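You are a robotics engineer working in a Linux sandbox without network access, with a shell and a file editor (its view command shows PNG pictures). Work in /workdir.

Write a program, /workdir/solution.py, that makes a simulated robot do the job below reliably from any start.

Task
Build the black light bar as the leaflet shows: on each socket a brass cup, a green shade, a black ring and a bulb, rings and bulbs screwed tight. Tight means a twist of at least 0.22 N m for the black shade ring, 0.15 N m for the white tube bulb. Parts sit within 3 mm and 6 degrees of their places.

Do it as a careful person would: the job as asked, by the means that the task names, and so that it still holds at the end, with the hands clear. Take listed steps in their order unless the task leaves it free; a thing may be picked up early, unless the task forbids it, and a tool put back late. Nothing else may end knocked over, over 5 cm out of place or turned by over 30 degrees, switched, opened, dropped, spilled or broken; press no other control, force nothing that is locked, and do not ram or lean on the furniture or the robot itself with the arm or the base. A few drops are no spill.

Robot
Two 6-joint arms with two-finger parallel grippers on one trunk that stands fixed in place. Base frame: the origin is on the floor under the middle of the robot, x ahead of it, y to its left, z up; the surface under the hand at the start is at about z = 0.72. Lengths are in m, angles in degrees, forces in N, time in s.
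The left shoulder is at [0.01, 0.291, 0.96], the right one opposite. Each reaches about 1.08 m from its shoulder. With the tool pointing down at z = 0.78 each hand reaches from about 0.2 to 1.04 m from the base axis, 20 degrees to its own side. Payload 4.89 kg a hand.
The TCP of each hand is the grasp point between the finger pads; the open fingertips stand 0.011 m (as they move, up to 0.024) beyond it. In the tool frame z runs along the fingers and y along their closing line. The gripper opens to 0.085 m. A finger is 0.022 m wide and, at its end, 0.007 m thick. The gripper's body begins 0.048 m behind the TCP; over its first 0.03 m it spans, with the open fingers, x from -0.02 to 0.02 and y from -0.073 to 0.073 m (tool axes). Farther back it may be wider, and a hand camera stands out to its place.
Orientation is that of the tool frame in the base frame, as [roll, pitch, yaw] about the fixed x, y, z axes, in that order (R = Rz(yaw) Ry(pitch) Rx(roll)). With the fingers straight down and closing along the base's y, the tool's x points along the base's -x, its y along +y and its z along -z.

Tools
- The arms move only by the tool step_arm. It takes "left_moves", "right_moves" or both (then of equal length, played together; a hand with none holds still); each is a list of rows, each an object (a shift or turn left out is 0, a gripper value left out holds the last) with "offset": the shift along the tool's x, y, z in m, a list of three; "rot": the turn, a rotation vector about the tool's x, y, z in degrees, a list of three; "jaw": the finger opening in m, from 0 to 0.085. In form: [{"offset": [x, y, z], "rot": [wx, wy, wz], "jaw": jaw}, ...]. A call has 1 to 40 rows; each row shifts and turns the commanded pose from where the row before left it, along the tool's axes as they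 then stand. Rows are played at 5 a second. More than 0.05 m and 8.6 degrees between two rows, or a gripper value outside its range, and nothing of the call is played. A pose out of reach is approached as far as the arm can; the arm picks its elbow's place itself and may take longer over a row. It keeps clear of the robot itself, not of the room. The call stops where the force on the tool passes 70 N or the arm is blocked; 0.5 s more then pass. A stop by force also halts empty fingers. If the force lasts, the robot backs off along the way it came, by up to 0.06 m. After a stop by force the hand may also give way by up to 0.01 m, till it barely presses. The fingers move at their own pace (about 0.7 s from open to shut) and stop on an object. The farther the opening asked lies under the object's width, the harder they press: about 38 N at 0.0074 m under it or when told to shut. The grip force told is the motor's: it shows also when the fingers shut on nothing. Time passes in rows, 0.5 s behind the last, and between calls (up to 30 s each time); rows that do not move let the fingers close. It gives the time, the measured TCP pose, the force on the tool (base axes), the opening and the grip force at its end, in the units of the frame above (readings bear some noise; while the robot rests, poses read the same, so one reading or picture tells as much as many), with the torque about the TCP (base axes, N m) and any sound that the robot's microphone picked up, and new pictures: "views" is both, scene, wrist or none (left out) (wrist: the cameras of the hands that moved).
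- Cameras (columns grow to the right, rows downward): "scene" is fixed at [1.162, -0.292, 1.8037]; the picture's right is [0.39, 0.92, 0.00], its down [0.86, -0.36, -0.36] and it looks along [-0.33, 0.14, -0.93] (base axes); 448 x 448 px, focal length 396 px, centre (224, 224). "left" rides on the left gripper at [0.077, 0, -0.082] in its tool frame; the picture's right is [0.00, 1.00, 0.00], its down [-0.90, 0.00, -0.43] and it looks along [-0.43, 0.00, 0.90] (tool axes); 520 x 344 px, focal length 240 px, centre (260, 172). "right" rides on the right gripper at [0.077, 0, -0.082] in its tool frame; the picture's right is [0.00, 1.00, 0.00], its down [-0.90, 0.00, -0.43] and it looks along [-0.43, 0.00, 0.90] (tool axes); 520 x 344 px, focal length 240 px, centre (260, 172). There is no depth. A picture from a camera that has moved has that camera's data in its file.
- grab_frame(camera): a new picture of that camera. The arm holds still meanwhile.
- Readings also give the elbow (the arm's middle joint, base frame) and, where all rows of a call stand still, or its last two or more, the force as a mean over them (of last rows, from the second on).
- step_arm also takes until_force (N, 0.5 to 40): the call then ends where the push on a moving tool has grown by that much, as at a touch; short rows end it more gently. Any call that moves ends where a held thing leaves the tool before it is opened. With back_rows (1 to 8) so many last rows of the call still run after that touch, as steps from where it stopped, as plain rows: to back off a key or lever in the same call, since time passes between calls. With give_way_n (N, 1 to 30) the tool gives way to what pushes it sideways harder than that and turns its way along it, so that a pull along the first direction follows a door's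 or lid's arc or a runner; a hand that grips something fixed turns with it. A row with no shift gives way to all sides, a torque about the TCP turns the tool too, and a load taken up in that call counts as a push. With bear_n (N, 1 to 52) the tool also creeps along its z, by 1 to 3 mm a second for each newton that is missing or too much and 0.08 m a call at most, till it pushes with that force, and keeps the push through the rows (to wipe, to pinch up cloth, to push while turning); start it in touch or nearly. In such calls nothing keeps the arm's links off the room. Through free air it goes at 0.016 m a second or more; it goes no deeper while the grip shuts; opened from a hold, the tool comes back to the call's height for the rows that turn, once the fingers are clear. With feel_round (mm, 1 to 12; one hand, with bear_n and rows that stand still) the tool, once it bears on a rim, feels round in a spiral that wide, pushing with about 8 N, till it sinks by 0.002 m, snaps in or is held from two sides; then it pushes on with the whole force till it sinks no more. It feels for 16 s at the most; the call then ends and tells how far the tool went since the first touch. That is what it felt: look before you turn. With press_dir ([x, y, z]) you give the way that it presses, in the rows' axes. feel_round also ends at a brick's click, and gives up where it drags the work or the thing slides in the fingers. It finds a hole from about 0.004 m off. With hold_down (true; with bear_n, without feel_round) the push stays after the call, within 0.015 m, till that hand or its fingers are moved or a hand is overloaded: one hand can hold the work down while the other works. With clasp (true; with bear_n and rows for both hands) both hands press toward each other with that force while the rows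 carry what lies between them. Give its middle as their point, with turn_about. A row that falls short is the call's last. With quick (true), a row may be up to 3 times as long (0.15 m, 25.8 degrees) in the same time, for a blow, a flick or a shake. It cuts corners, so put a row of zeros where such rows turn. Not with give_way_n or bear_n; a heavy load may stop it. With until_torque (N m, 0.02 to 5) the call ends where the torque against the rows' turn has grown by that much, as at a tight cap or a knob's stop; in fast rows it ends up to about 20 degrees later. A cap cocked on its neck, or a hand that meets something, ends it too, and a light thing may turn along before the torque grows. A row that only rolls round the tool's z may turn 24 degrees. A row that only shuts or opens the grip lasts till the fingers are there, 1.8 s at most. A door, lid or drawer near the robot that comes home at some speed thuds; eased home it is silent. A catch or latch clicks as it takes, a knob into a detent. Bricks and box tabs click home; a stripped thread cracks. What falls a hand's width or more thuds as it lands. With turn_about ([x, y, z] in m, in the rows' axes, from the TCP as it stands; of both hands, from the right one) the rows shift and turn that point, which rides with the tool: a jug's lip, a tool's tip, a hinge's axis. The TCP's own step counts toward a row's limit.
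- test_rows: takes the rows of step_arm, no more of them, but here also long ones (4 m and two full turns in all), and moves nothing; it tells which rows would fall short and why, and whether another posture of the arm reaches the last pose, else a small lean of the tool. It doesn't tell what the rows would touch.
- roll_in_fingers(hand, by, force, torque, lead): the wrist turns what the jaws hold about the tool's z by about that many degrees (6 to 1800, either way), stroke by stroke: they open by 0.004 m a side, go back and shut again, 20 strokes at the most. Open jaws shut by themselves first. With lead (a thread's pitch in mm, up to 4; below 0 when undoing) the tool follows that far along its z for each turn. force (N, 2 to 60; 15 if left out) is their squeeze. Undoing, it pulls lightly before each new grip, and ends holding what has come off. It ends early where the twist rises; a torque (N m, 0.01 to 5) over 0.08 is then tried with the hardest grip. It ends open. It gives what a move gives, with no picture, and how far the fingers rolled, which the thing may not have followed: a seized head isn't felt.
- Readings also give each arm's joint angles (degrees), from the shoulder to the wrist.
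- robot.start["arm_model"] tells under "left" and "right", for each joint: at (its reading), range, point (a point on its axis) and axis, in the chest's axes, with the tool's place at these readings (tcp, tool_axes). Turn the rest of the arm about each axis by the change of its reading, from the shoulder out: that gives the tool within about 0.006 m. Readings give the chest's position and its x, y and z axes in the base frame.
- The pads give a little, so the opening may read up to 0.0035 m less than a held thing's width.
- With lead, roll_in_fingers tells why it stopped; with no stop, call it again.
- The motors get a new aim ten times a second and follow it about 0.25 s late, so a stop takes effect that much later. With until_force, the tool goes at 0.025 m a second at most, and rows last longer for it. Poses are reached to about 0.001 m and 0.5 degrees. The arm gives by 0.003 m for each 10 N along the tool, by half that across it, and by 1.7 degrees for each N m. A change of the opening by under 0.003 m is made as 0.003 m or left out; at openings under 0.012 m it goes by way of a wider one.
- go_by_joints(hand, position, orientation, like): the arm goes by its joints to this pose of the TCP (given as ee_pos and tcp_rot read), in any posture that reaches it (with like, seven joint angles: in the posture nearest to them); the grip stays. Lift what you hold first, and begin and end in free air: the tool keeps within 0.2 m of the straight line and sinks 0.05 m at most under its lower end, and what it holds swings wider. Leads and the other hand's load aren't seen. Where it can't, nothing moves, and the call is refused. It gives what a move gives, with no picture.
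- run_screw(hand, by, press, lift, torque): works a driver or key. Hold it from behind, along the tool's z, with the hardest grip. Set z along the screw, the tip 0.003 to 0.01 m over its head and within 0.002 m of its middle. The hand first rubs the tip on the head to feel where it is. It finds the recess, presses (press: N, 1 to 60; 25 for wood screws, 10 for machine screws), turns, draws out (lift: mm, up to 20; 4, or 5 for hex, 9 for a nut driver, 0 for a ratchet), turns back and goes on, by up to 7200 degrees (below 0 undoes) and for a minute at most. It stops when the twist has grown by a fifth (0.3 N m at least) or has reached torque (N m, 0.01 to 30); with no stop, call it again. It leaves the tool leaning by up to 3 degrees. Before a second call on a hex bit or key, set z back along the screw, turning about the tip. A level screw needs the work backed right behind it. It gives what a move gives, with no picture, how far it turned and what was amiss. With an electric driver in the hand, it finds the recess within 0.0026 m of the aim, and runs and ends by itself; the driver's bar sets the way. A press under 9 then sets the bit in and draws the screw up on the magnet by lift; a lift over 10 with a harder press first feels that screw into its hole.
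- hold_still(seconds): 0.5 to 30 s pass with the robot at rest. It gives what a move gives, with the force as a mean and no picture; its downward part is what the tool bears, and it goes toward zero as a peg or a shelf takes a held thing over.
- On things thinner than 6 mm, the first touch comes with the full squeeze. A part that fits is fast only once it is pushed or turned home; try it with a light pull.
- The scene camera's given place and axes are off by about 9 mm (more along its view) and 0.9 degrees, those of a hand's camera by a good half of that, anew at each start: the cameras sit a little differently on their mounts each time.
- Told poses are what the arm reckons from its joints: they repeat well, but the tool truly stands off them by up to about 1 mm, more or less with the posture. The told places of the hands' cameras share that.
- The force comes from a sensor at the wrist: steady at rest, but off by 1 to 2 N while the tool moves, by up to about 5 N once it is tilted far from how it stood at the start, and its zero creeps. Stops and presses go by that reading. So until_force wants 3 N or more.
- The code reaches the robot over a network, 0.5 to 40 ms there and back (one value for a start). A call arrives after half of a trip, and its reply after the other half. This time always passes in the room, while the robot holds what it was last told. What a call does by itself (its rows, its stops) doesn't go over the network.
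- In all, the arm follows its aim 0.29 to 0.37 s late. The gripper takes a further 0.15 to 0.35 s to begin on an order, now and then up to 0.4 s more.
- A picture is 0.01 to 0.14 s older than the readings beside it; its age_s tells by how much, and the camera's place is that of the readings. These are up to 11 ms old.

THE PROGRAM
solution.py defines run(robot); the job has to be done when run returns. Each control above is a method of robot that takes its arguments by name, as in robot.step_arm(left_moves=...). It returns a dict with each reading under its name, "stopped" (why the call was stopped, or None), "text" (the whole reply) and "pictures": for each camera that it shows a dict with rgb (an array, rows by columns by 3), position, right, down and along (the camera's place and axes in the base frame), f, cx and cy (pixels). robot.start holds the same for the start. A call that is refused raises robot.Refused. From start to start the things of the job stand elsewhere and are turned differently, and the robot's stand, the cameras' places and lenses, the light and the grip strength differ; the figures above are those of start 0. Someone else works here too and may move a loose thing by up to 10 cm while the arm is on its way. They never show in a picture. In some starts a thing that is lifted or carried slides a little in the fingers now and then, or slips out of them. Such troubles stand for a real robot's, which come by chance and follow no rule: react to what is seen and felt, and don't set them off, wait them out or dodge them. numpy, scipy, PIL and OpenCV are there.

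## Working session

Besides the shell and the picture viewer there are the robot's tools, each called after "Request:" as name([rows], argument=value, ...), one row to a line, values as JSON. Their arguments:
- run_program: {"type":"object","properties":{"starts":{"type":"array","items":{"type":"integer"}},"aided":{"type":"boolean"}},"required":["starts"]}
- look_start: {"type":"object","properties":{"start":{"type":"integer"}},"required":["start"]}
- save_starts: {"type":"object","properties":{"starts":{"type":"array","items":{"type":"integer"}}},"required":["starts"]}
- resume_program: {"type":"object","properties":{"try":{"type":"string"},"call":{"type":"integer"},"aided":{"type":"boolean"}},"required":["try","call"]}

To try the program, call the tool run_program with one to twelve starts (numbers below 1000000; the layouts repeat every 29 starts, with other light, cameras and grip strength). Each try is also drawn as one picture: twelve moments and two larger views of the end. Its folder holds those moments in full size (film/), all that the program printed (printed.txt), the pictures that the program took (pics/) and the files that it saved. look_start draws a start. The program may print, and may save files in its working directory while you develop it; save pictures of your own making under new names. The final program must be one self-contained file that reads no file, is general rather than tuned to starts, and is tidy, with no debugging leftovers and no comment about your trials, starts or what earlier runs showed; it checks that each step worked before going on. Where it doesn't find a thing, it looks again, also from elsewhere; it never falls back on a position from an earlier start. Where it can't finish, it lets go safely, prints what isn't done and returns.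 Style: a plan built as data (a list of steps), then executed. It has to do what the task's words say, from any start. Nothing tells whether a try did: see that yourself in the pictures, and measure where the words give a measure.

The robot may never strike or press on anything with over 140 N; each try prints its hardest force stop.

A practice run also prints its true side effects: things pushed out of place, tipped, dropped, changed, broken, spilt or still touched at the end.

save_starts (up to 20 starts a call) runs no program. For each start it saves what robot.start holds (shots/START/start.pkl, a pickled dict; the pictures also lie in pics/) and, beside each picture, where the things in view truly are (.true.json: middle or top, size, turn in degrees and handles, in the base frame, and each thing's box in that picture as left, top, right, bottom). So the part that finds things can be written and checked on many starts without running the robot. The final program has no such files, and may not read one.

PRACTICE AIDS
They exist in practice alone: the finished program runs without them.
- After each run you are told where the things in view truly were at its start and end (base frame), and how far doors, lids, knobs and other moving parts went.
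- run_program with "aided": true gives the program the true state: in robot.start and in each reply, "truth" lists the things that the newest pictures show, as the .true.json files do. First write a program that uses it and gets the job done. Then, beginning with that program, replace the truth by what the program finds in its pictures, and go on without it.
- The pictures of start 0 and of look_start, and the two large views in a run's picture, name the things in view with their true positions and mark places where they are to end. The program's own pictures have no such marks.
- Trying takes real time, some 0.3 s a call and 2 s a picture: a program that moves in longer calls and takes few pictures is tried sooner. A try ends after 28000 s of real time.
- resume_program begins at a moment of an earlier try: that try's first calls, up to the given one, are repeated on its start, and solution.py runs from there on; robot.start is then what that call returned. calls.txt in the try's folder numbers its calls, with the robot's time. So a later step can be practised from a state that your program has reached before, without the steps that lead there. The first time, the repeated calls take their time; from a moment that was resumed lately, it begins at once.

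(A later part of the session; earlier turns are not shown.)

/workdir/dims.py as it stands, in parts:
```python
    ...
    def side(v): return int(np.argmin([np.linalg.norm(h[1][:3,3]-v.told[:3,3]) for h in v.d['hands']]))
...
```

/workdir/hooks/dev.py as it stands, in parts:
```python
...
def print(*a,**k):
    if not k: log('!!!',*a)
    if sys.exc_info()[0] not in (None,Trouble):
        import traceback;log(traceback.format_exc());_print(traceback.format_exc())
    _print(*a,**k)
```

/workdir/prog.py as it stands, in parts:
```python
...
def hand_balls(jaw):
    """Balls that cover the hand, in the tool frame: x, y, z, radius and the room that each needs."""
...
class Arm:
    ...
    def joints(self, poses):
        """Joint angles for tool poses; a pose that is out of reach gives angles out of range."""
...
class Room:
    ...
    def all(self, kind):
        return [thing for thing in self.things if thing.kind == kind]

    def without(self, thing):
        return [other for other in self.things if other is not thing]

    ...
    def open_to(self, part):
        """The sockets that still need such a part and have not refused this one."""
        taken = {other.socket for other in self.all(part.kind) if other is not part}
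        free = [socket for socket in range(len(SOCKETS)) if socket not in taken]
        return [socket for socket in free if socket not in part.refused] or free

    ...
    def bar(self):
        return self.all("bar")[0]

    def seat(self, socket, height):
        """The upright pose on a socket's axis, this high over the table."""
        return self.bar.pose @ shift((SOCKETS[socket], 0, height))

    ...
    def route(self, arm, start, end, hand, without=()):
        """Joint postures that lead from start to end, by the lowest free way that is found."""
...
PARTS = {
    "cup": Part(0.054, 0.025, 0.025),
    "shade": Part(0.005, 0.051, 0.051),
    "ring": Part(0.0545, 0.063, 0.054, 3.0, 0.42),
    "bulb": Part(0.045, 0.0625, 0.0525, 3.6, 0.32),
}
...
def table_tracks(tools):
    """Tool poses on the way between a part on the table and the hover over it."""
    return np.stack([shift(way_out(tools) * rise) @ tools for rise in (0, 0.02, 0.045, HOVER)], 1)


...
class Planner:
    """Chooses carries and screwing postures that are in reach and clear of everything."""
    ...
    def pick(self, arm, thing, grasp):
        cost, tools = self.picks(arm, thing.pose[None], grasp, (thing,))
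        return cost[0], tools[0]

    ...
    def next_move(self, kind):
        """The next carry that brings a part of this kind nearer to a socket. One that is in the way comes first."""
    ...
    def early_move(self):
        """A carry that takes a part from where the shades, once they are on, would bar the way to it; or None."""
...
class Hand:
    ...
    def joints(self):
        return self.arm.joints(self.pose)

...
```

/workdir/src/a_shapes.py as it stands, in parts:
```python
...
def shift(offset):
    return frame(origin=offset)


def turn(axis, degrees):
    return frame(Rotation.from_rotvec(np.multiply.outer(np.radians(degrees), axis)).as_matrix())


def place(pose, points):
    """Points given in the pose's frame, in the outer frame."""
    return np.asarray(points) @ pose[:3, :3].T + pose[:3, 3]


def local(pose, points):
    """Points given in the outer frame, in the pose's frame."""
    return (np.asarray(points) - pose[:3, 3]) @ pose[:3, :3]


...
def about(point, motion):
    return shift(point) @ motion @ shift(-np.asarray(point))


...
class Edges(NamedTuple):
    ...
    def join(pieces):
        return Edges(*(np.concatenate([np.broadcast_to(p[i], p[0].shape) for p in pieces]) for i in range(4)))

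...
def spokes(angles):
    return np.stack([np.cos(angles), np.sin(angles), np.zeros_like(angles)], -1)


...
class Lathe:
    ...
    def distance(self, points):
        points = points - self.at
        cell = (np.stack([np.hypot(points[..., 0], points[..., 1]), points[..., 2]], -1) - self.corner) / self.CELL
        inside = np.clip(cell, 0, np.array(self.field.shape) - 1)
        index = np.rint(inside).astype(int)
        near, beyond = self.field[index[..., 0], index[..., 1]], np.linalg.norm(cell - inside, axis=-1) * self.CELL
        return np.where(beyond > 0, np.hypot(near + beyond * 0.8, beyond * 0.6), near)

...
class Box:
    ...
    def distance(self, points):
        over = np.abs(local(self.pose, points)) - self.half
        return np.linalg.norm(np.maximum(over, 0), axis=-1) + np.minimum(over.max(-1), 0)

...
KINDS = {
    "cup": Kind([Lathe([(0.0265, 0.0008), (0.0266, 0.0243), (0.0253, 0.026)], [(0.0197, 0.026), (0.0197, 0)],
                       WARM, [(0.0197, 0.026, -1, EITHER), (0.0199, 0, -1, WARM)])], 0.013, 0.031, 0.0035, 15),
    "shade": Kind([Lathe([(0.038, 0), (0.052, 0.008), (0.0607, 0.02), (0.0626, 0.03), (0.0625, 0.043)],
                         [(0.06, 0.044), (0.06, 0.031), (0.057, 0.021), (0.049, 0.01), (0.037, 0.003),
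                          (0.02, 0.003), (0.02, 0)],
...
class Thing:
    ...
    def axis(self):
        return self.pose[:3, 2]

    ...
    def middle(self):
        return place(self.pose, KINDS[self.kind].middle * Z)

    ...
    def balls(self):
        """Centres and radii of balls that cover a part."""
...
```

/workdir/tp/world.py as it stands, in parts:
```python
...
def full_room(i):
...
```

```bash
cd /workdir; for s in 1029 1032 1037; do echo == $s; grep -n -B12 -A14 '!!! Trouble' runs/044_start$s/log.txt | cut -c1-230 | head -75; done
```

```text
== 1029
51-[104 350s/512]     grip 0.0044
52-[107 359s/522]     hold shade 0.73 slide [0.9973 1.153  1.2139] 0.2deg err -
53-[107 359s/522]     bar 0.91 [ 0.7994 -0.1098  0.7569] -90.09
54-[110 366s/527]     step_arm {'until_force': 6} stopped in row 13 (right hand): TOUCH [0.7942, -0.2008, 0.8233] [-179.7, 0.0, -173.7] F [0.7, -0.1, 0.3] jaw 0.0044 {}
55-[110 366s/527]     insert True [-0.2865 -0.7436 -1.2422] [ 0.7 -0.1  0.3]
56-[113 372s/531]     seating shade 2 0.84 0.0513 -
57-[113 372s/531] put on the second shade
58-[113 372s/534]   move shade [ 0.6558 -0.1133  0.742 ] right cost 0.0 pitch 0 open 0.021 socket 0
59-[116 379s/540]     refit 1 shade True 0.75 [0.6482 0.0501 0.742 ] -
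60-[116 379s/540]     refit 1 shade True 0.87 [ 0.6559 -0.1134  0.742 ] -
61-[119 387s/543]     grip 0.0051
62-[120 389s/544]     step_arm {} stopped in row 7 (right hand): the held thing left the tool [0.6676, -0.1735, 0.8061] [179.9, 0.2, -168.8] F [-0.1, -0.1, -1.0] jaw 0.0 {}
63:[120 389s/544] !!! Trouble with 'put on the second shade': the shade slipped out of the right hand.
64-[141 446s/570]     bar 0.74 [ 0.8    -0.1104  0.7569] -90.07
65-[141 446s/582]    stock bar(0.800,-0.110)0.74 leaflet(0.435,-0.092)0.79 block(0.730,0.189)0.95 shade(0.648,0.049)0.76 bulb(0.892,0.191)0.74 bulb(0.553,0.253)0.76 bulb(0.706,0.331)0.79 ring(0.896,-0.191)0.83 ring(0.547,-0.523)0.
66-[141 446s/582]    table [-0.5   0.18] [-0.78  0.48] [(0.9, 0.1), (1.07, 0.3), (-1.13, 2.0)] phantoms []
67-[141 446s/583]   move shade [ 0.6549 -0.1154  0.742 ] right cost 0.0 pitch 0 open 0.021 socket 1
68-[144 462s/590]     refit 1 shade True 0.84 [0.6479 0.0504 0.742 ] -
69-[144 462s/590]     refit 1 shade True 0.77 [ 0.6548 -0.1145  0.742 ] -
70-[147 470s/593]     grip 0.0027
71-[150 479s/602]     hold shade 0.66 slide [1.3858 1.4234 0.9669] 0.3deg err -
72-[150 479s/602]     bar 0.89 [ 0.7989 -0.1096  0.7569] -90.10
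73-[153 487s/607]     step_arm {'until_force': 6} stopped in row 13 (right hand): TOUCH [0.7806, -0.0523, 0.823] [-179.7, 0.2, -161.9] F [0.4, -0.4, 0.5] jaw 0.0027 {}
74-[153 487s/607]     insert True [-0.5938  0.4213 -1.3988] [ 0.4 -0.4  0.5]
75-[156 492s/610]     seating shade 1 0.79 0.0523 -
76-[156 492s/610] put on the third shade
77-[156 492s/610]   move shade [0.6479 0.0504 0.742 ] left cost 0.0 pitch 0 open 0.021 socket 0
--
128-[254 1025s/961]     grip 0.0445
129-[259 1044s/974]     hold bulb 0.30 slide [0. 0. 0.] 0.0deg err -
130-[259 1044s/974]     bar 1.00 [ 0.798  -0.1095  0.7568] -90.26
131-[262 1050s/978]     step_arm {'until_force': 6} stopped in row 8 (left hand): TOUCH [0.7902, -0.2544, 0.8564] [-179.9, 64.5, 144.2] F [5.6, -0.1, -1.8] jaw 0.0445 {}
132-[262 1050s/978]     insert True [ 1.3287 -1.1455  1.5452] [ 5.6 -0.1 -1.8]
133-[265 1055s/982]     seating bulb 2 0.83 0.0726 -
134-[268 1067s/988]     seating bulb 2 0.72 0.0718 -
135-[268 1067s/988]   move bulb [ 0.7986 -0.2604  0.8432] right cost 0.0 pitch 37 open 0.060 socket 0
136-[276 1093s/1000]     grip 0.0439
137-[277 1094s/1001]     step_arm {'until_force': 6} stopped in row 3 (right hand): TOUCH [0.7923, -0.2623, 0.8722] [177.1, 36.5, -176.0] F [0.1, 0.5, 0.1] jaw 0.0439 {}
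138-[277 1094s/1001]     draw_off False
139-[280 1100s/1004]     seating bulb 2 0.81 0.0628 -
140:[280 1100s/1004] !!! Trouble with 'put on the first bulb': the bulb holds fast on its socket.
141-[302 1156s/1031]     bar 0.75 [ 0.7985 -0.1105  0.7568] -90.29
142-[302 1156s/1033]    stock bar(0.799,-0.111)0.75 leaflet(0.436,-0.092)0.84 block(0.730,0.190)0.92 bulb(0.892,0.191)0.79 bulb(0.706,0.331)0.77
143-[302 1156s/1033]    table [-0.5   0.18] [-0.8   0.48] [(0.9, 0.1), (1.07, 0.3), (-1.13, 2.0)] phantoms []
144-[302 1156s/1033] screw the first bulb tight
145-[307 1248s/1103]     roll_in_fingers {'hand': 'right', 'by': 1100.0000000000002, 'force': 18, 'torque': 0.32, 'lead': 3.6} the twist at the wrist rose to the torque asked for [0.7983, -0.2604, 0.8479] [179.8, 0.2, 106.0] F [0.
146-[308 1261s/1114]     roll_in_fingers {'hand': 'right', 'by': 300, 'force': 18, 'torque': 0.32, 'lead': 3.6} the twist at the wrist rose to the torque asked for [0.7984, -0.2605, 0.8482] [180.0, 0.2, 102.4] F [0.4, 0.5, 0.1] ja
147-[309 1264s/1115]     TIGHT bulb 2 1054.0
148-[309 1264s/1115] put on the second bulb
149-[309 1264s/1115]   move bulb [0.7059 0.3306 0.7421] left cost 0.4 pitch 43 open 0.060 socket 0
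150-[313 1278s/1120]     refit 1 bulb True 0.82 [0.7063 0.3303 0.7421] -
151-[316 1286s/1124]     grip 0.0445
152-[320 1300s/1136]     hold bulb 0.78 slide [ 0.4948 -0.3677  1.9665] 0.9deg err -
153-[320 1300s/1136]     bar 0.81 [ 0.7987 -0.1107  0.7567] -90.15
154-[323 1306s/1140]     step_arm {'until_force': 6} stopped in row 8 (left hand): TOUCH [0.7912, 0.0422, 0.8592] [-179.8, 49.5, 162.4] F [2.0, 1.9, 0.2] jaw 0.0439 {}
== 1032
17-[56 207s/543]     refit 1 cup True 0.89 [ 0.9626 -0.3595  0.733 ] -
18-[56 207s/543]     refit 1 cup True 0.91 [ 0.8688 -0.436   0.733 ] -
19-[59 215s/547]     grip 0.0528
20-[62 224s/553]     hold cup 0.92 slide [ 0.3379 -0.0497 -0.8138] 0.1deg err -
21-[62 224s/553]     bar 0.92 [ 0.851  -0.11    0.7574] -89.92
22-[65 233s/558]     step_arm {'until_force': 6} stopped in row 22 (right hand): TOUCH [0.8505, -0.1101, 0.7717] [180.0, 6.6, -167.7] F [-0.7, -0.3, 1.2] jaw 0.0528 {}
23-[65 233s/558]     insert True [0.2841 0.0231 0.3205] [-0.7 -0.3  1.2]
24-[68 239s/561]     seating cup 1 0.85 0.0259 -
25-[68 239s/561] put on the second cup
26-[68 239s/562]   move cup [ 0.8688 -0.436   0.733 ] right cost 0.4 pitch 7 open 0.070 socket 2
27-[71 247s/566]     refit 1 cup True 0.90 [ 0.869  -0.4359  0.733 ] -
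28-[73 253s/568]     step_arm {'until_force': 7} stopped in row 14 (right hand): TOUCH [0.8697, -0.4353, 0.7636] [179.3, 7.0, 123.8] F [-1.2, -1.4, 1.1] jaw 0.0699 {}
29:[73 253s/568] !!! Trouble with 'put on the second cup': the hand met something on the way down to the cup.
30-[96 314s/594]     bar 0.78 [ 0.8502 -0.1105  0.7574] -89.93
31-[96 314s/597]     refit 8 cup False 0.02 [ 0.869  -0.4359  0.733 ] -
32-[96 314s/606]    stock bar(0.850,-0.111)0.85 leaflet(0.491,-0.056)0.81 block(0.814,0.176)0.76 shade(0.695,-0.098)0.76 shade(0.697,-0.262)0.78 shade(0.697,0.057)0.74 bulb(0.814,0.178)0.87 bulb(0.867,0.294)0.69 bulb(0.707,0.312)0
33-[96 314s/606]    table [-0.5   0.18] [-0.74  0.48] [(1.16, 2.0), (0.9, 0.1), (1.07, 0.3), (-1.13, 2.0)] phantoms []
34-[96 314s/607]   move cup [ 0.9052 -0.388   0.733 ] right cost 0.2 pitch 0 open 0.070 socket 2
35-[101 335s/614]     refit 1 cup True 0.87 [ 0.9054 -0.3877  0.733 ] -
36-[104 344s/617]     grip 0.0539
37-[107 351s/623]     hold cup 0.86 slide [ 0.905  -0.1782 -0.8881] 0.2deg err -
38-[107 351s/624]     bar 0.91 [ 0.8507 -0.1102  0.7574] -89.96
39-[110 360s/629]     step_arm {'until_force': 6} stopped in row 21 (right hand): TOUCH [0.8513, -0.2604, 0.7707] [-179.7, 0.0, 179.9] F [-1.6, -0.5, 1.4] jaw 0.0539 {}
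40-[110 360s/629]     insert True [-0.2251 -0.3819  0.4435] [-1.6 -0.5  1.4]
41-[113 367s/632]     seating cup 2 0.86 0.0257 -
42-[113 367s/632] put on the third cup
43-[113 367s/632]   move cup [ 0.977  -0.2046  0.733 ] right cost 1.3 pitch 21 open 0.070 socket 0
== 1037
49-[107 364s/597]     hold cup 0.95 slide [ 0.3099 -0.126  -0.3761] 0.1deg err -
50-[107 364s/597]     bar 0.90 [ 0.8998 -0.2094  0.7573] 89.87
51-[110 373s/602]     step_arm {'until_force': 6} stopped in row 22 (right hand): TOUCH [0.899, -0.06, 0.774] [180.0, 21.4, -167.8] F [0.7, 1.0, 0.2] jaw 0.0536 {}
52-[110 373s/602]     insert True [ 1.0492 -0.229   0.0546] [0.7 1.  0.2]
53-[113 379s/605]     seating cup 2 0.86 0.0263 -
54-[113 379s/605] move the parts that the shades would shut in
55-[113 379s/621]   early bulb [ 1.0004 -0.197   0.742 ] right cost 6.3 [ 0.6279 -0.5041  0.7583]
56-[116 401s/627]     refit 1 bulb True 0.89 [ 0.9987 -0.1959  0.742 ] -
57-[119 409s/631]     grip 0.0448
58-[126 434s/647] put on the first shade
59-[126 434s/648]   move shade [ 0.7077 -0.0236  0.742 ] right cost 0.0 pitch 0 open 0.021 socket 0
60-[129 448s/654]     refit 1 shade True 0.82 [ 0.7069 -0.0226  0.742 ] -
61:[133 458s/660] !!! Trouble with 'put on the first shade': the fingers found 0 mm where the shade should be.
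62-[154 518s/683]     bar 0.71 [ 0.9012 -0.21    0.7573] 89.95
63-[154 518s/687]     refit 8 shade False 0.20 [ 0.7069 -0.0226  0.742 ] -
64-[154 518s/691]    stock bar(0.901,-0.210)0.71 leaflet(0.523,-0.215)0.76 block(0.831,0.090)0.73 shade(0.708,-0.202)0.77 shade(0.746,-0.363)0.72 bulb(0.633,-0.495)0.69 bulb(0.688,0.187)0.72 ring(0.865,-0.485)0.79 ring(0.752,-0.53
65-[154 518s/691]    table [-0.18  0.5 ] [-0.48  0.78] [(-1.23, 2.0), (0.8, 0.1), (0.97, 0.3)] phantoms []
66-[154 518s/693]   move shade [ 0.7458 -0.3633  0.742 ] right cost 0.0 pitch 0 open 0.021 socket 0
67-[157 536s/700]     refit 1 shade True 0.77 [ 0.7079 -0.2022  0.742 ] -
68-[157 536s/700]     refit 1 shade True 0.73 [ 0.7454 -0.3631  0.742 ] -
69-[160 545s/704]     grip 0.0035
70-[163 553s/710]     hold shade 0.73 slide [0.2413 0.3322 0.6798] 0.5deg err -
71-[163 553s/710]     bar 0.87 [ 0.9004 -0.2096  0.7573] 89.95
72-[166 561s/715]     step_arm {'until_force': 6} stopped in row 13 (right hand): TOUCH [0.9012, -0.2988, 0.8238] [-179.8, -0.7, -179.8] F [0.1, 1.0, 1.5] jaw 0.0035 {}
73-[166 561s/715]     insert True [-0.206   0.0767 -1.0179] [0.1 1.  1.5]
74-[169 567s/718]     seating shade 0 0.79 0.0510 -
75-[169 567s/718] put on the second shade
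76-[169 567s/719]   move shade [ 0.7079 -0.2022  0.742 ] right cost 0.0 pitch 0 open 0.021 socket 1
77-[172 575s/722]     refit 1 shade True 0.73 [ 0.7079 -0.2021  0.742 ] -
78-[172 575s/722]     refit 1 shade True 0.82 [ 0.7617 -0.0538  0.742 ] -
79-[175 584s/726]     grip 0.0048
80-[176 586s/727]     step_arm {} stopped in row 10 (right hand): the held thing left the tool [0.7031, -0.1409, 0.8246] [179.8, 0.1, -175.8] F [0.7, 1.2, -0.3] jaw 0.0 {}
81:[176 586s/727] !!! Trouble with 'put on the second shade': the shade slipped out of the right hand.
82-[197 644s/752]     bar 0.65 [ 0.9019 -0.2094  0.7573] 89.96
83-[197 644s/757]    stock bar(0.902,-0.209)0.65 leaflet(0.522,-0.215)0.76 block(0.831,0.090)0.72 bulb(0.634,-0.495)0.62 bulb(0.688,0.187)0.71 ring(0.865,-0.485)0.77 ring(0.752,-0.536)0.53 ring(1.006,-0.657)0.79 bulb(0.880,0.216)0
84-[197 644s/757]    table [-0.18  0.5 ] [-0.48  0.8 ] [(-1.23, 2.0), (0.81, 0.1), (0.98, 0.3)] phantoms []
85-[197 644s/758]   move shade [ 0.762 -0.054  0.742] right cost 0.0 pitch 0 open 0.021 socket 1
86-[200 661s/764]     refit 1 shade True 0.82 [ 0.7618 -0.0535  0.742 ] -
87-[203 669s/767]     grip 0.0051
88-[206 678s/774]     hold shade 0.63 slide [ 1.3746  0.9899 -0.2804] 0.8deg err -
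89-[206 678s/774]     bar 0.78 [ 0.9004 -0.2095  0.7573] 89.99
90-[209 686s/778]     step_arm {'until_force': 6} stopped in row 13 (right hand): TOUCH [0.8881, -0.1506, 0.8236] [-179.4, -0.7, -167.6] F [0.9, 0.7, 0.8] jaw 0.0048 {}
91-[209 686s/778]     insert True [-0.5696 -0.1727  0.5847] [0.9 0.7 0.8]
92-[212 692s/781]     seating shade 1 0.76 0.0526 -
93-[212 692s/781] put on the third shade
94-[212 692s/781]   move shade [ 0.7084 -0.1973  0.742 ] right cost 0.0 pitch 0 open 0.021 socket 2
95-[215 699s/784]     refit 1 shade True 0.83 [ 0.7077 -0.197   0.742 ] -
```

View /workdir/runs/044_start1037/film.png

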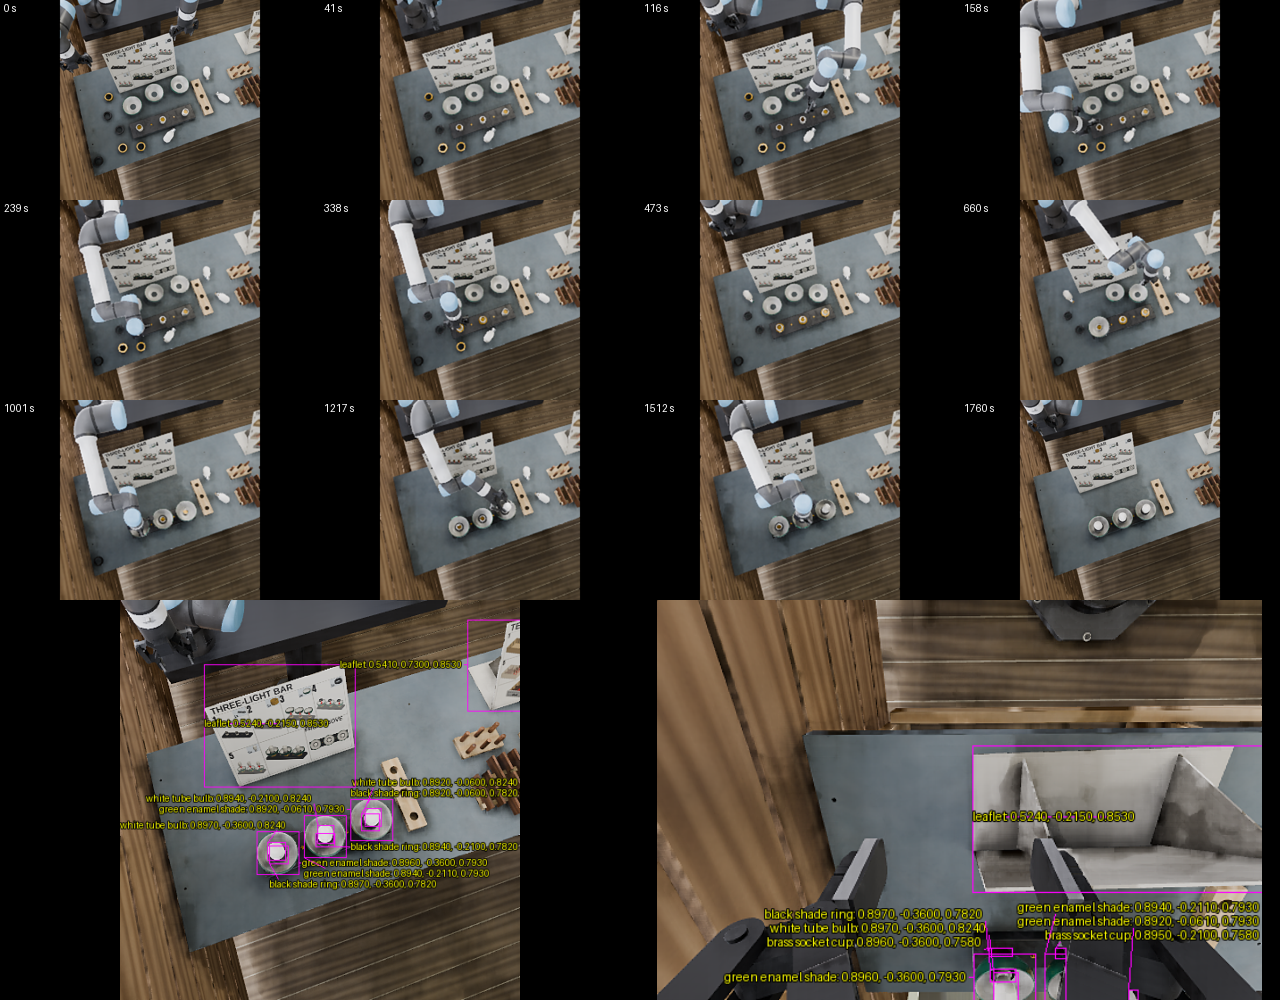

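```bash
cd /workdir && grep -h -i -o "'sound[^}]*}" runs/04[24]_start*/log.txt | sort | uniq -c | head; grep -h "TIGHT" runs/04[24]_start*/log.txt | awk '{print $3,$4}' | sort | uniq -c; grep -h " TIGHT" runs/04[24]_start*/log.txt | awk '{print $4,$6}' | sort -k1,1 -k2,2n | awk '{a[$1]=a[$1]" "$2} END{for(k in a){n=split(a[k],v," ");print k,v[1],v[int(n/2)],v[n]}}'; echo; cat mc.py; cat tplan.py; tail -5 mc1.txt mc2.txt; cat world.py
```

```text
     72 TIGHT bulb
     72 TIGHT ring
ring 1052.0 1057.0 1140.0
bulb 1039.0 1053.0 1080.0

from world import *
import sys
rng=np.random.default_rng(int(sys.argv[1]))
def full(room,b,gs):
    out=(-1,None)
    for arm in room.arms:
        for g in gs:
            tools=b.pose@SPINS@g.pose
            tools=tools[(tools[:,2,2]<-.5)&(np.abs(tools[:,2,1])<.62)]
            if not len(tools): continue
            tr=table_tracks(tools);q=arm.joints(tr);inr=arm.in_range(q).all(-1)
            if not inr.any(): continue
            q=q[inr];c,r,own=arm.balls(q,hand_balls(g.opening))
            sp=room.space(c,r,(b,));tb=c[...,2]-TABLE-r;sp=np.where((np.abs(sp-tb)<1e-9)&(tb>0)&(r<.02),.03,sp)
            cl=np.minimum(sp.min(-1),own);k=cl.min(1).argmax();st=cl[k].argmin()
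            if cl[k].min()>out[0]: out=(cl[k].min(),(arm,tr[inr][k,st],g))
            if out[0]>.008: return out
    return out
def fam(kind,pitches,tips,depth,side=0,width=None,op=.008):
    gs=[];width=width or PARTS[kind].width
    for p in pitches:
        lean=np.radians(abs(p))
        for s in {side,-side}:
            gs.append(Grasp(grip_pose(width,p,tips+depth*np.cos(lean)+.011*np.sin(lean),depth,s),width,width+op,0))
    return gs
P=[s*p for p in range(21,50,3) for s in (1,-1)]
def scene():
    room=full_room(10);by=rng.choice([-.11,-.11,-.16,-.21])
    bar=Thing('bar',shift((.9,by,TABLE))@turn(Z,90))
    leaf=Thing('leaflet',shift((.9+rng.uniform(-.385,-.335),by+rng.uniform(-.11,.06),TABLE))@turn(Z,rng.uniform(82,98)))
    room.things=[bar,leaf,Thing('block',shift((.83,by+.3,TABLE))@turn(Z,90))];room.bounds=[Box((.5,2,2),bar.pose@shift((-.53-.5,0,0)))]
    return room,by
if __name__=='__main__':
  for it in range(int(sys.argv[2])):
    room,by=scene();kind=('ring','cup','bulb')[it%3]
    if kind=='bulb': pose=shift((.9+rng.uniform(.098,.122),by+rng.uniform(0,.24),0))@turn(Z,rng.uniform(0,360))@lying('bulb')
    else: pose=shift((.9+rng.uniform(.098,.127),by+rng.uniform(-.25,0),TABLE))
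    b=Thing(kind,pose)
    if overlaps(b,room.things): continue
    room.things.append(b);res=[]
    for stage in (0,1):
        if stage: room.things+=[Thing('cup',room.seat(s,.025),socket=s) for s in range(3)]
        o=full(room,b,grasps(kind,pose));r=[o[0]]
        if kind!='bulb' and o[0]<.008:
            t=.007 if kind=='ring' else .014
            r+=[full(room,b,fam(kind,P,t,.004))[0],full(room,b,fam(kind,P,t,.004,.0215,.0115,.01))[0]]
        res.append(np.round(np.array(r)*1000,1))
    if res[1][0]<3: print(kind,by,b.middle[:2].round(3),'leaf',room.things[1].middle[:2].round(2),*res,why(room,o[1][0],o[1][1],hand_balls(o[1][2].opening),(b,)) if o[1] else '',flush=True)
from world import *
import sys,time,random
for i in map(int,sys.argv[1:]):
    room=full_room(i);P=Planner(room);t0=time.time();out=[]
    def do(m):
        a=m.arm;h1=a.joints(table_tracks(m.pick[None])[0,-1]);room.route(a,a.PARKED,h1,hand_balls(m.grasp.opening))
        m.thing.pose=m.drop@np.linalg.inv(m.grasp.pose);m.thing.socket=m.socket
        out.append(f"{m.thing.kind[0]}{a.side[0].upper()}{m.cost:.1f}/{angle(m.pick[:3,2],-Z):.0f}"+('*' if m.socket is None else f'>{m.socket}'))
    def scr(t):
        a,tool=P.over_socket(t);out[-1]+=f"[{a.side[0]}{angle(tool[:3,2],-Z):.0f}]";t.pose=room.seat(t.socket,PARTS[t.kind].home)
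    try:
      for kind in ('cup','shade','ring'):
        for n in range(6 if kind=='shade' else 0):
            m=P.early_move()
            if not m: break
            out.append('EARLY');do(m)
        for n in range(9):
            if not room.loose(kind): break
            m=P.next_move(kind);do(m)
            if m.socket is not None:
                m.thing.seated=True
                if kind=='ring': scr(m.thing)
    except Trouble as e: out.append('!!! '+str(e))
    print(i,f'{time.time()-t0:.0f}s',' '.join(out),flush=True)
    bulbs=room.all('bulb');p0=[b.pose for b in bulbs]
    for perm in permutations(range(3)):
        out=[];t0=time.time()
        for b,p in zip(bulbs,p0): b.pose,b.socket,b.seated,b.refused=p,None,False,set()
        try:
          for n in range(14):
            if not room.loose('bulb'): break
            m=P.next_move('bulb');do(m);t=m.thing
            while t.socket is not None:
                if perm[bulbs.index(t)]==t.socket: t.seated=True;scr(t);break
                t.refused.add(t.socket);g=P.best_socket(m.arm,t,m.grasp.pose,room.open_to(t))
                if not g: t.pose=room.seat(t.socket,.0525);out[-1]+='!';break
                t.socket=g[0];t.pose=room.seat(t.socket,.0625);out[-1]+=f'>{g[0]}'
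          else: out.append('!!! loop')
        except Trouble as e: out.append('!!! '+str(e))
        print('   ',perm,f'{time.time()-t0:.0f}s',' '.join(out),flush=True)
# offline helpers: rooms from the truth
import pickle,numpy as np
from prog import *
from tab import truth
np.set_printoptions(precision=4,suppress=True,linewidth=200)
NAMES={'brass socket cup':'cup','green enamel shade':'shade','black shade ring':'ring','white tube bulb':'bulb','bulb block':'block','leaflet':'leaflet'}
FLIP=(6,11,12,19,27)
def true_thing(t,flip=False):
    k=NAMES.get(t['name']);c=np.array(t['centre'],float)
    if k is None: return None
    if k=='bulb' and t['tilt']>45:
        return Thing(k,shift((c[0],c[1],0))@turn(Z,t['yaw']-90)@lying(k))
    if k=='block': return Thing(k,shift((c[0],c[1],TABLE))@turn(Z,t['yaw']+90))
    if k=='leaflet': return Thing(k,shift((c[0],c[1],TABLE))@turn(Z,t['yaw']))
    return Thing(k,shift(c-KINDS[k].middle*Z))
def true_room(i):
    d=pickle.load(open(f'/workdir/shots/{i}/start.pkl','rb'))
    arms=[Arm(s,np.array(d['arm_model'][s]['point'][0] if isinstance(d['arm_model'][s],dict) and 'point' in d['arm_model'][s] else d['arm_model'][s]['joints'][0]['point'])+d['chest position']) for s in ('left','right')]
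    room=Room(arms);T=truth(i)
    room.things=[x for x in (true_thing(t) for t in T) if x]
    return room,T,d
if __name__=='__main__':
    d=pickle.load(open('shots/0/start.pkl','rb'));print(d.keys());print(d['arm_model']['left'])
    for i in range(29):
        T=truth(i);print(i,[(t['name'],t['centre'],t['yaw']) for t in T if t['name'] not in NAMES or t['name'] in('bulb block','leaflet')],len([t for t in T if NAMES.get(t['name']) in PARTS]))
BAR={}
def true_bar(i,T):
    for t in T:
        if t['name']=='black light bar': return np.array(t['centre'][:2]),t['yaw']
    b=[t for t in T if t['name']=='bulb block'][0]['centre']
    return np.array({1:(.85,-.21),17:(.85,-.11),23:(.8,-.11)}.get(i,(b[0]+.07,b[1]-.3))),90
def full_room(i):
    d=pickle.load(open(f'/workdir/shots/{i}/start.pkl','rb'))
    arms=[Arm(s,np.array(d['arm_model'][s]['point'][0])+d['chest position']) for s in ('left','right')]
    room=Room(arms);T=truth(i)
    room.things=[x for x in (true_thing(t) for t in T) if x]
    c,yaw=true_bar(i,T)
    bar=Thing('bar',shift((*c,TABLE))@turn(Z,yaw));room.things.append(bar)
    room.bounds=[Box((.5,2,2),bar.pose@shift((-.53-.5,0,0))),Box((.5,2,.1),bar.pose@shift((.55+.5,0,0))),Box((.5,2,.3),bar.pose@shift((.74+.5,0,0)))]
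    g=np.stack(np.meshgrid(np.arange(-.43,.48,.02),np.arange(-.12,.46,.02),[0]),-1).reshape(-1,3)
    room.spots=place(bar.pose,g)*(1,1,0);room.doubt=0.0
    return room
def why(room,arm,tool,hand,without=()):
    q=arm.joints(tool)
    if not arm.in_range(q): return f'range {np.round(q)}'
    c,r,own=arm.balls(q,hand);res=[(own,'own',-1),]
    def add(d,name): k=int(np.argmin(d));res.append((d[k],name,k-21))
    add(c[:,2]-TABLE-r,'table')
    for n,b in enumerate(room.bounds): add(b.distance(c)-r,f'bound{n}')
    for t in room.things:
        if t not in without: add(t.distance(c)-r,t.kind)
    res.sort(key=lambda x:x[0])
    return f'{np.round(q)} '+' '.join(f'{n}:{k}:{d*1000:.1f}' for d,n,k in res[:3])
def draw(view,things,scale=2,known=None):
    im=cv2.resize(np.clip(view.rgb,0,255).astype(np.uint8)[...,::-1],None,fx=scale,fy=scale,interpolation=cv2.INTER_CUBIC).copy()
    for t in things:
        m=view.match(t,things if known is None else known,2)
        good=(m.weights>.3)&(abs(m.misses())<1)
        for p,g in zip((view.pixels(place(t.pose,m.points))+.5)*scale,good):
            x,y=int(p[0]),int(p[1]);im[max(y-scale//3,0):y+1+scale//3,max(x-scale//3,0):x+1+scale//3]=(0,255,0) if g else (0,0,255)
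    return im
def arm_shields(room,d):
    cs,rs=[],[]
    for a in room.arms:
        p=frame(Rotation.from_euler('xyz',d[a.side+'_tcp_rot'],degrees=True).as_matrix(),d[a.side+'_ee_pos'])
        c,r,_=a.balls(a.joints(p),hand_balls(.085));cs.append(c);rs.append(r)
    return np.concatenate(cs),np.concatenate(rs)tail: option used in invalid context -- 5
```

```bash
cd /workdir && cat > mc3.py <<'E'
# offline: the other person displaces the part that the arm is heading for
from world import *
import sys,time
rng=np.random.default_rng(int(sys.argv[1]));N=int(sys.argv[2])
for it in range(N):
    i=int(rng.integers(29));room=full_room(i);P=Planner(room);t0=time.time();out=[]
    kind=['cup','shade','ring','ring','bulb','bulb'][rng.integers(6)];k=int(rng.integers(3))
    order=list(PARTS)
    # earlier kinds are already built
    for kk in order[:order.index(kind)]:
        if kk=='shade':
            for n in range(6):
                m=P.early_move()
                if not m: break
                m.thing.pose=m.drop@np.linalg.inv(m.grasp.pose)
        for s,t in enumerate(room.all(kk)): t.pose,t.socket,t.seated=room.seat(s,PARTS[kk].home),s,True
    parts=room.all(kind);perm=rng.permutation(3);t=parts[perm[0]]
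    for s,j in zip(rng.permutation(3),perm[1:1+k]): parts[j].pose,parts[j].socket,parts[j].seated=room.seat(s,PARTS[kind].home),int(s),True
    if kind=='bulb' and t.axis[2]>.8: continue
    p0=t.pose
    for tr in range(100):
        t.pose=shift(spokes(np.array(rng.uniform(0,2*np.pi)))*rng.uniform(.04,.1))@about(place(p0,KINDS[kind].middle*Z),turn(Z,rng.uniform(-30,30)))@p0
        c,r=t.balls();l=local(room.bar.pose,c)
        if all((o.distance(c)-r).min()>.008 for o in room.without(t)) and l[:,0].min()>-.46 and l[:,1].min()>-.17 and l[:,1].max()<.48: break
    else: continue
    where=local(room.bar.pose,t.middle)[:2].round(3)
    sock=int(rng.choice(room.open_to(t)))
    if kind=='bulb': t.refused=set(range(3))-{sock}
    try:
        for n in range(12):
            if t.seated or (kind=='bulb' and t.socket is not None): break
            if kind=='bulb':
                for o in parts:
                    if o is not t and not o.seated and o.socket is None: o.refused=set()
            m=P.next_move(kind);a=m.arm
            room.route(a,a.PARKED,a.joints(table_tracks(m.pick[None])[0,-1]),hand_balls(m.grasp.opening))
            m.thing.pose=m.drop@np.linalg.inv(m.grasp.pose);m.thing.socket=m.socket
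            out.append(f"{m.thing.kind[0]}{a.side[0].upper()}{m.cost:.1f}"+('*' if m.socket is None else f'>{m.socket}'))
            if m.socket is not None:
                m.thing.seated=True;m.thing.pose=room.seat(m.socket,PARTS[kind].home)
        else: out.append('!!! loop')
    except Trouble as e: out.append('!!! '+str(e))
    print(i,kind,k,where,t.middle.round(3) if not t.seated else '',f'{time.time()-t0:.0f}s',' '.join(out),flush=True)
E
(OMP_NUM_THREADS=1 timeout 2400 python3 mc3.py 1 400 > mc3a.txt 2>&1 &) ; (OMP_NUM_THREADS=1 timeout 2400 python3 mc3.py 2 400 > mc3b.txt 2>&1 &); sleep 120; cat mc3a.txt mc3b.txt | head -40; awk 'length>125{print FILENAME":"FNR": "length}' src/*.py
```

```text
13 ring 2 [-0.31   0.014]  0s rR0.6>2
7 ring 1 [-0.437  0.278]  11s rR0.8>1 rR2.5>2
3 shade 0 [0.143 0.198]  2s sL0.0>2
13 bulb 1 [ 0.494 -0.068]  14s bL0.6>1 bL3.5* bL0.3>2
19 ring 2 [-0.163 -0.098]  1s rL1.8>2
23 shade 2 [0.044 0.154]  0s sR0.0>2
13 shade 2 [0.08  0.137]  0s sR0.0>0
28 bulb 2 [0.343 0.314]  13s bR3.3* bR0.3>0
14 bulb 1 [0.317 0.277]  1s bL0.3>2
6 bulb 2 [ 0.457 -0.013]  1s bR0.3>0
14 cup 1 [-0.37   0.157]  1s cR0.2>0 cR0.7>2
14 ring 0 [-0.378  0.008]  4s rR1.2>2
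5 bulb 2 [0.199 0.282]  16s bR3.1* bL0.5>0
1 ring 1 [-0.388 -0.12 ]  15s rR1.4>1
8 ring 1 [-0.314  0.388]  7s rR0.8>1
4 bulb 2 [ 0.166 -0.098]  10s bL6.0* bR0.3>2
26 cup 1 [-0.311  0.146]  0s cR0.2>0 cR0.2>2
24 shade 0 [-0.188  0.199]  3s sR0.0>2 sR0.0>1 sR0.0>0
19 bulb 1 [0.41  0.259]  1s bL0.5>0
10 ring 1 [-0.293  0.378]  18s rR0.9>0 rR1.5>2
20 bulb 0 [ 0.426 -0.055]  3s bL0.6>1 bL0.8>2
20 ring 1 [-0.379  0.007]  2s rR1.3>1
22 ring 1 [-0.304  0.073]  21s rR0.6>0 rR0.7>1
24 bulb 1 [0.386 0.074]  1s bL0.3>0
23 bulb 0 [ 0.368 -0.141]  2s bL0.0>2 bL0.3>0 bL0.4>1
16 cup 0 [-0.348  0.019]  2s cR0.4>0
0 ring 2 [-0.373  0.028]  10s rR1.5>2
6 cup 2 [-0.299 -0.001]  0s cL0.2>0
22 ring 2 [-0.286 -0.006]  18s rR0.9>2
26 bulb 1 [0.426 0.146]  1s bL0.5>1
25 shade 2 [0.145 0.192]  0s sR0.0>1
2 ring 0 [-0.369  0.144]  4s rR0.6>2 rR0.8>0 rR1.1>1
13 ring 2 [-0.346 -0.1  ]  0s rR0.8>0
28 cup 2 [-0.227  0.222]  0s cR1.4>2
0 bulb 2 [-0.251  0.387]  9s bR0.3>0
src/d_vision.py:297: 130
src/d_vision.py:309: 129
src/d_vision.py:327: 126
src/d_vision.py:342: 131
src/e_hand.py:84: 130
src/e_hand.py:104: 132
src/f_survey.py:7: 129
src/f_survey.py:164: 131
src/f_survey.py:185: 136
src/f_survey.py:255: 127
src/f_survey.py:322: 135
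src/f_survey.py:323: 133
src/f_survey.py:337: 132
src/g_job.py:10: 127
src/g_job.py:223: 130
```

```bash
cd /workdir && cat ed.py; awk 'length>120{print FILENAME":"FNR": "length": "$0}' src/*.py
```

```text
def sub(f,a,b):
    s=open(f).read();assert s.count(a)==1,(f,a,s.count(a));open(f,'w').write(s.replace(a,b))
def between(f,a,b,new):
    s=open(f).read();i=s.index(a);j=s.index(b,i) if b else len(s);open(f,'w').write(s[:i]+new+s[j:])
A,B,C,D,H,F,G=['src/'+n+'.py' for n in ('a_shapes','b_arm','c_plan','d_vision','e_hand','f_survey','g_job')]
src/b_arm.py:79: 124:         """Centres of balls that cover arm and hand, their radii with the room they need, and the hand's room to its arm."""
src/b_arm.py:140: 125:         """The thread of its socket doesn't take this part; if that leaves it no socket, the earlier verdicts are doubted."""
src/b_arm.py:230: 123:             sides = [back * way for way in (0, 0.04, 0.1, 0.2, -0.03)] + [np.cross(Z, back) * way for way in (-0.03, 0.03)]
src/b_arm.py:248: 121:         pairs = sorted(((c + d, a, b) for (c, a), (d, b) in product(stops(start), stops(end))), key=lambda pair: pair[0])
src/c_plan.py:135: 121:         cost = np.where((tools[..., 2, 2] < -0.5) & (np.abs(tools[..., 2, 1]) < 0.62), 5 * tools[..., 2, 1] ** 2, np.inf)
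src/c_plan.py:148: 121:         cost = self.room.strain(arm, socket_tracks(thing.kind, tools), hand_balls(release_opening(thing.kind)), (thing,))
src/c_plan.py:224: 121:         """Share the parts out among the sockets at the least cost: each with its socket and its carry, if it has one."""
src/c_plan.py:317: 121:         """The hand and the tool's pose for an easy slanting view of a point, unlike a given view if need be; or None."""
src/d_vision.py:72: 121:         for centres, radii, solid in [(*self.shields, None)] + [(t.middle[None], KINDS[t.kind].size, t) for t in things]:
src/d_vision.py:101: 121:         profile = sum(self.sample(self.rgb, across + side * normals[:, None, ::-1] * (1, -1)) for side in (-1, 0, 1)) / 3
src/d_vision.py:141: 124:         """How much the picture is like the shading of a black thing that is shifted by each of the offsets, from 0 to 1."""
src/d_vision.py:163: 124:         """How much these edges stand out, give or take a step of the grid, when they are shifted by each of the offsets."""
src/d_vision.py:227: 121:         for body, arms, pulls in ((view.mount, seen, -pull), (thing, points - thing.middle, pull @ view.pose[:3, :3].T)):
src/d_vision.py:297: 130:     axes = [np.arange(middle - reach, middle + reach + 1e-9, step) for middle, reach in zip(centre[:2], np.broadcast_to(half, 2))]
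src/d_vision.py:309: 129:                np.linalg.norm(other.middle - thing.middle) < 0.02 and not (nested and other.kind == "shade") for other in others)
src/d_vision.py:327: 126:             if not any(agreement > GOOD and np.linalg.norm(other.middle - thing.middle) < 0.02 for agreement, other in found):
src/d_vision.py:342: 131:     offsets = np.concatenate([patch((0, 0), 4 * grid, grid) + ray * rise / ray[2] for rise in np.arange(-0.028, 0.05, 1.5 * grid)])
src/e_hand.py:49: 123:         return frame(Rotation.from_euler("xyz", self.reading("tcp_rot"), degrees=True).as_matrix(), self.reading("ee_pos"))
src/e_hand.py:84: 130:         reply = self.play([{"offset": step[:3, 3].tolist(), "rot": spin.tolist()} for step, spin in zip(steps, spins)], **options)
src/e_hand.py:97: 121:         return bool(self.follow(between(self.pose, goal, np.arange(1, count + 1) / count), until_force=force)["stopped"])
src/e_hand.py:104: 132:             gone = np.r_[0, np.cumsum([max(length, turned * self.TURN_AS_LENGTH) for length, turned in map(gap, tools, tools[1:])])]
src/e_hand.py:174: 124:         poses = poses[(poses[:, 2, 3] < TABLE + 0.2) & np.logical_and.accumulate(self.arm.in_range(self.arm.joints(poses)))]
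src/f_survey.py:7: 129: LOOKOUTS = (((0.45, -0.3, 1.3), 45, -20), ((0.55, -0.3, 1.3), 90, 0), ((0.65, -0.4, 1.18), 45, 20), ((0.65, -0.15, 1.3), 0, -20))
src/f_survey.py:71: 121:         self.points = place(self.pose, np.stack(np.meshgrid(self.along, self.across, [0.0], indexing="ij"), -1)[:, :, 0])
src/f_survey.py:122: 121:                 boxes.append(beyond(way, max(way * end, job - 0.02, *(way * local(self.pose, free)[:, 0])) + 0.033, 2.0))
src/f_survey.py:143: 121:                 tool = shift(spot * hand.arm.mirror) @ turn(Z, (yaw + aside) * hand.arm.mirror[1]) @ turn(Y, 180 + pitch)
src/f_survey.py:164: 131:         self.sightings += [view.match(Thing("bar", like_bar(apparent, bar)), [], 2)._replace(thing=bar) for view, apparent in seen]
src/f_survey.py:185: 136:         parked = np.concatenate([centres + side * radii[:, None] * Y for centres, radii in self.room.idle.values() for side in (-1, 1)])
src/f_survey.py:221: 121:         """Bring a thing on the table to where the views show it, if that is near where it was; returns whether it is."""
src/f_survey.py:255: 127:         """Bring the record up to date with the views of the tour; what they show poorly or not at all is looked at closely."""
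src/f_survey.py:283: 121:         """Seek the missing parts from near by: all over the table and, failing that, on and against the other things."""
src/f_survey.py:322: 135:         freedom = Freedom((0.004, 0.0005, 0.004), (4 if thing.kind == "shade" else 0.7, 1.5 if thing.kind == "bulb" else 5, 0.7), axes)
src/f_survey.py:323: 133:         slides = shift([length * way @ axes[:, [0, 2, 1]].T for length in (0.005, 0.01) for way in spokes(np.arange(8) * np.pi / 4)])
src/f_survey.py:337: 132:         fits = [fitted(self.room.seat(thing.socket, height), ON_SOCKET, 0.004) for height in {part.set_down, part.home, SOCKET_TOP}]
src/f_survey.py:346: 124:         """See how a part sits on its socket, from a second side unless all is plainly well; returns whether it is there."""
src/g_job.py:10: 127:         arms = [Arm(side, np.add(start["arm_model"][side]["point"][0], start["chest position"])) for side in ("left", "right")]
src/g_job.py:72: 125:         move = move.thing in self.room.things and gap(before, move.thing.pose)[0] < 0.015 and self.planner.kept(move, before)
src/g_job.py:204: 122:             thing.pose = self.room.seat(thing.socket, max(part.set_down - part.pitch * thing.rolled / 360_000, part.home))
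src/g_job.py:223: 130:                 self.put_down(hand, self.planner.set_down(hand.arm, hand.held, [hand.grasp._replace(pose=hand.hold), hand.grasp]))
```

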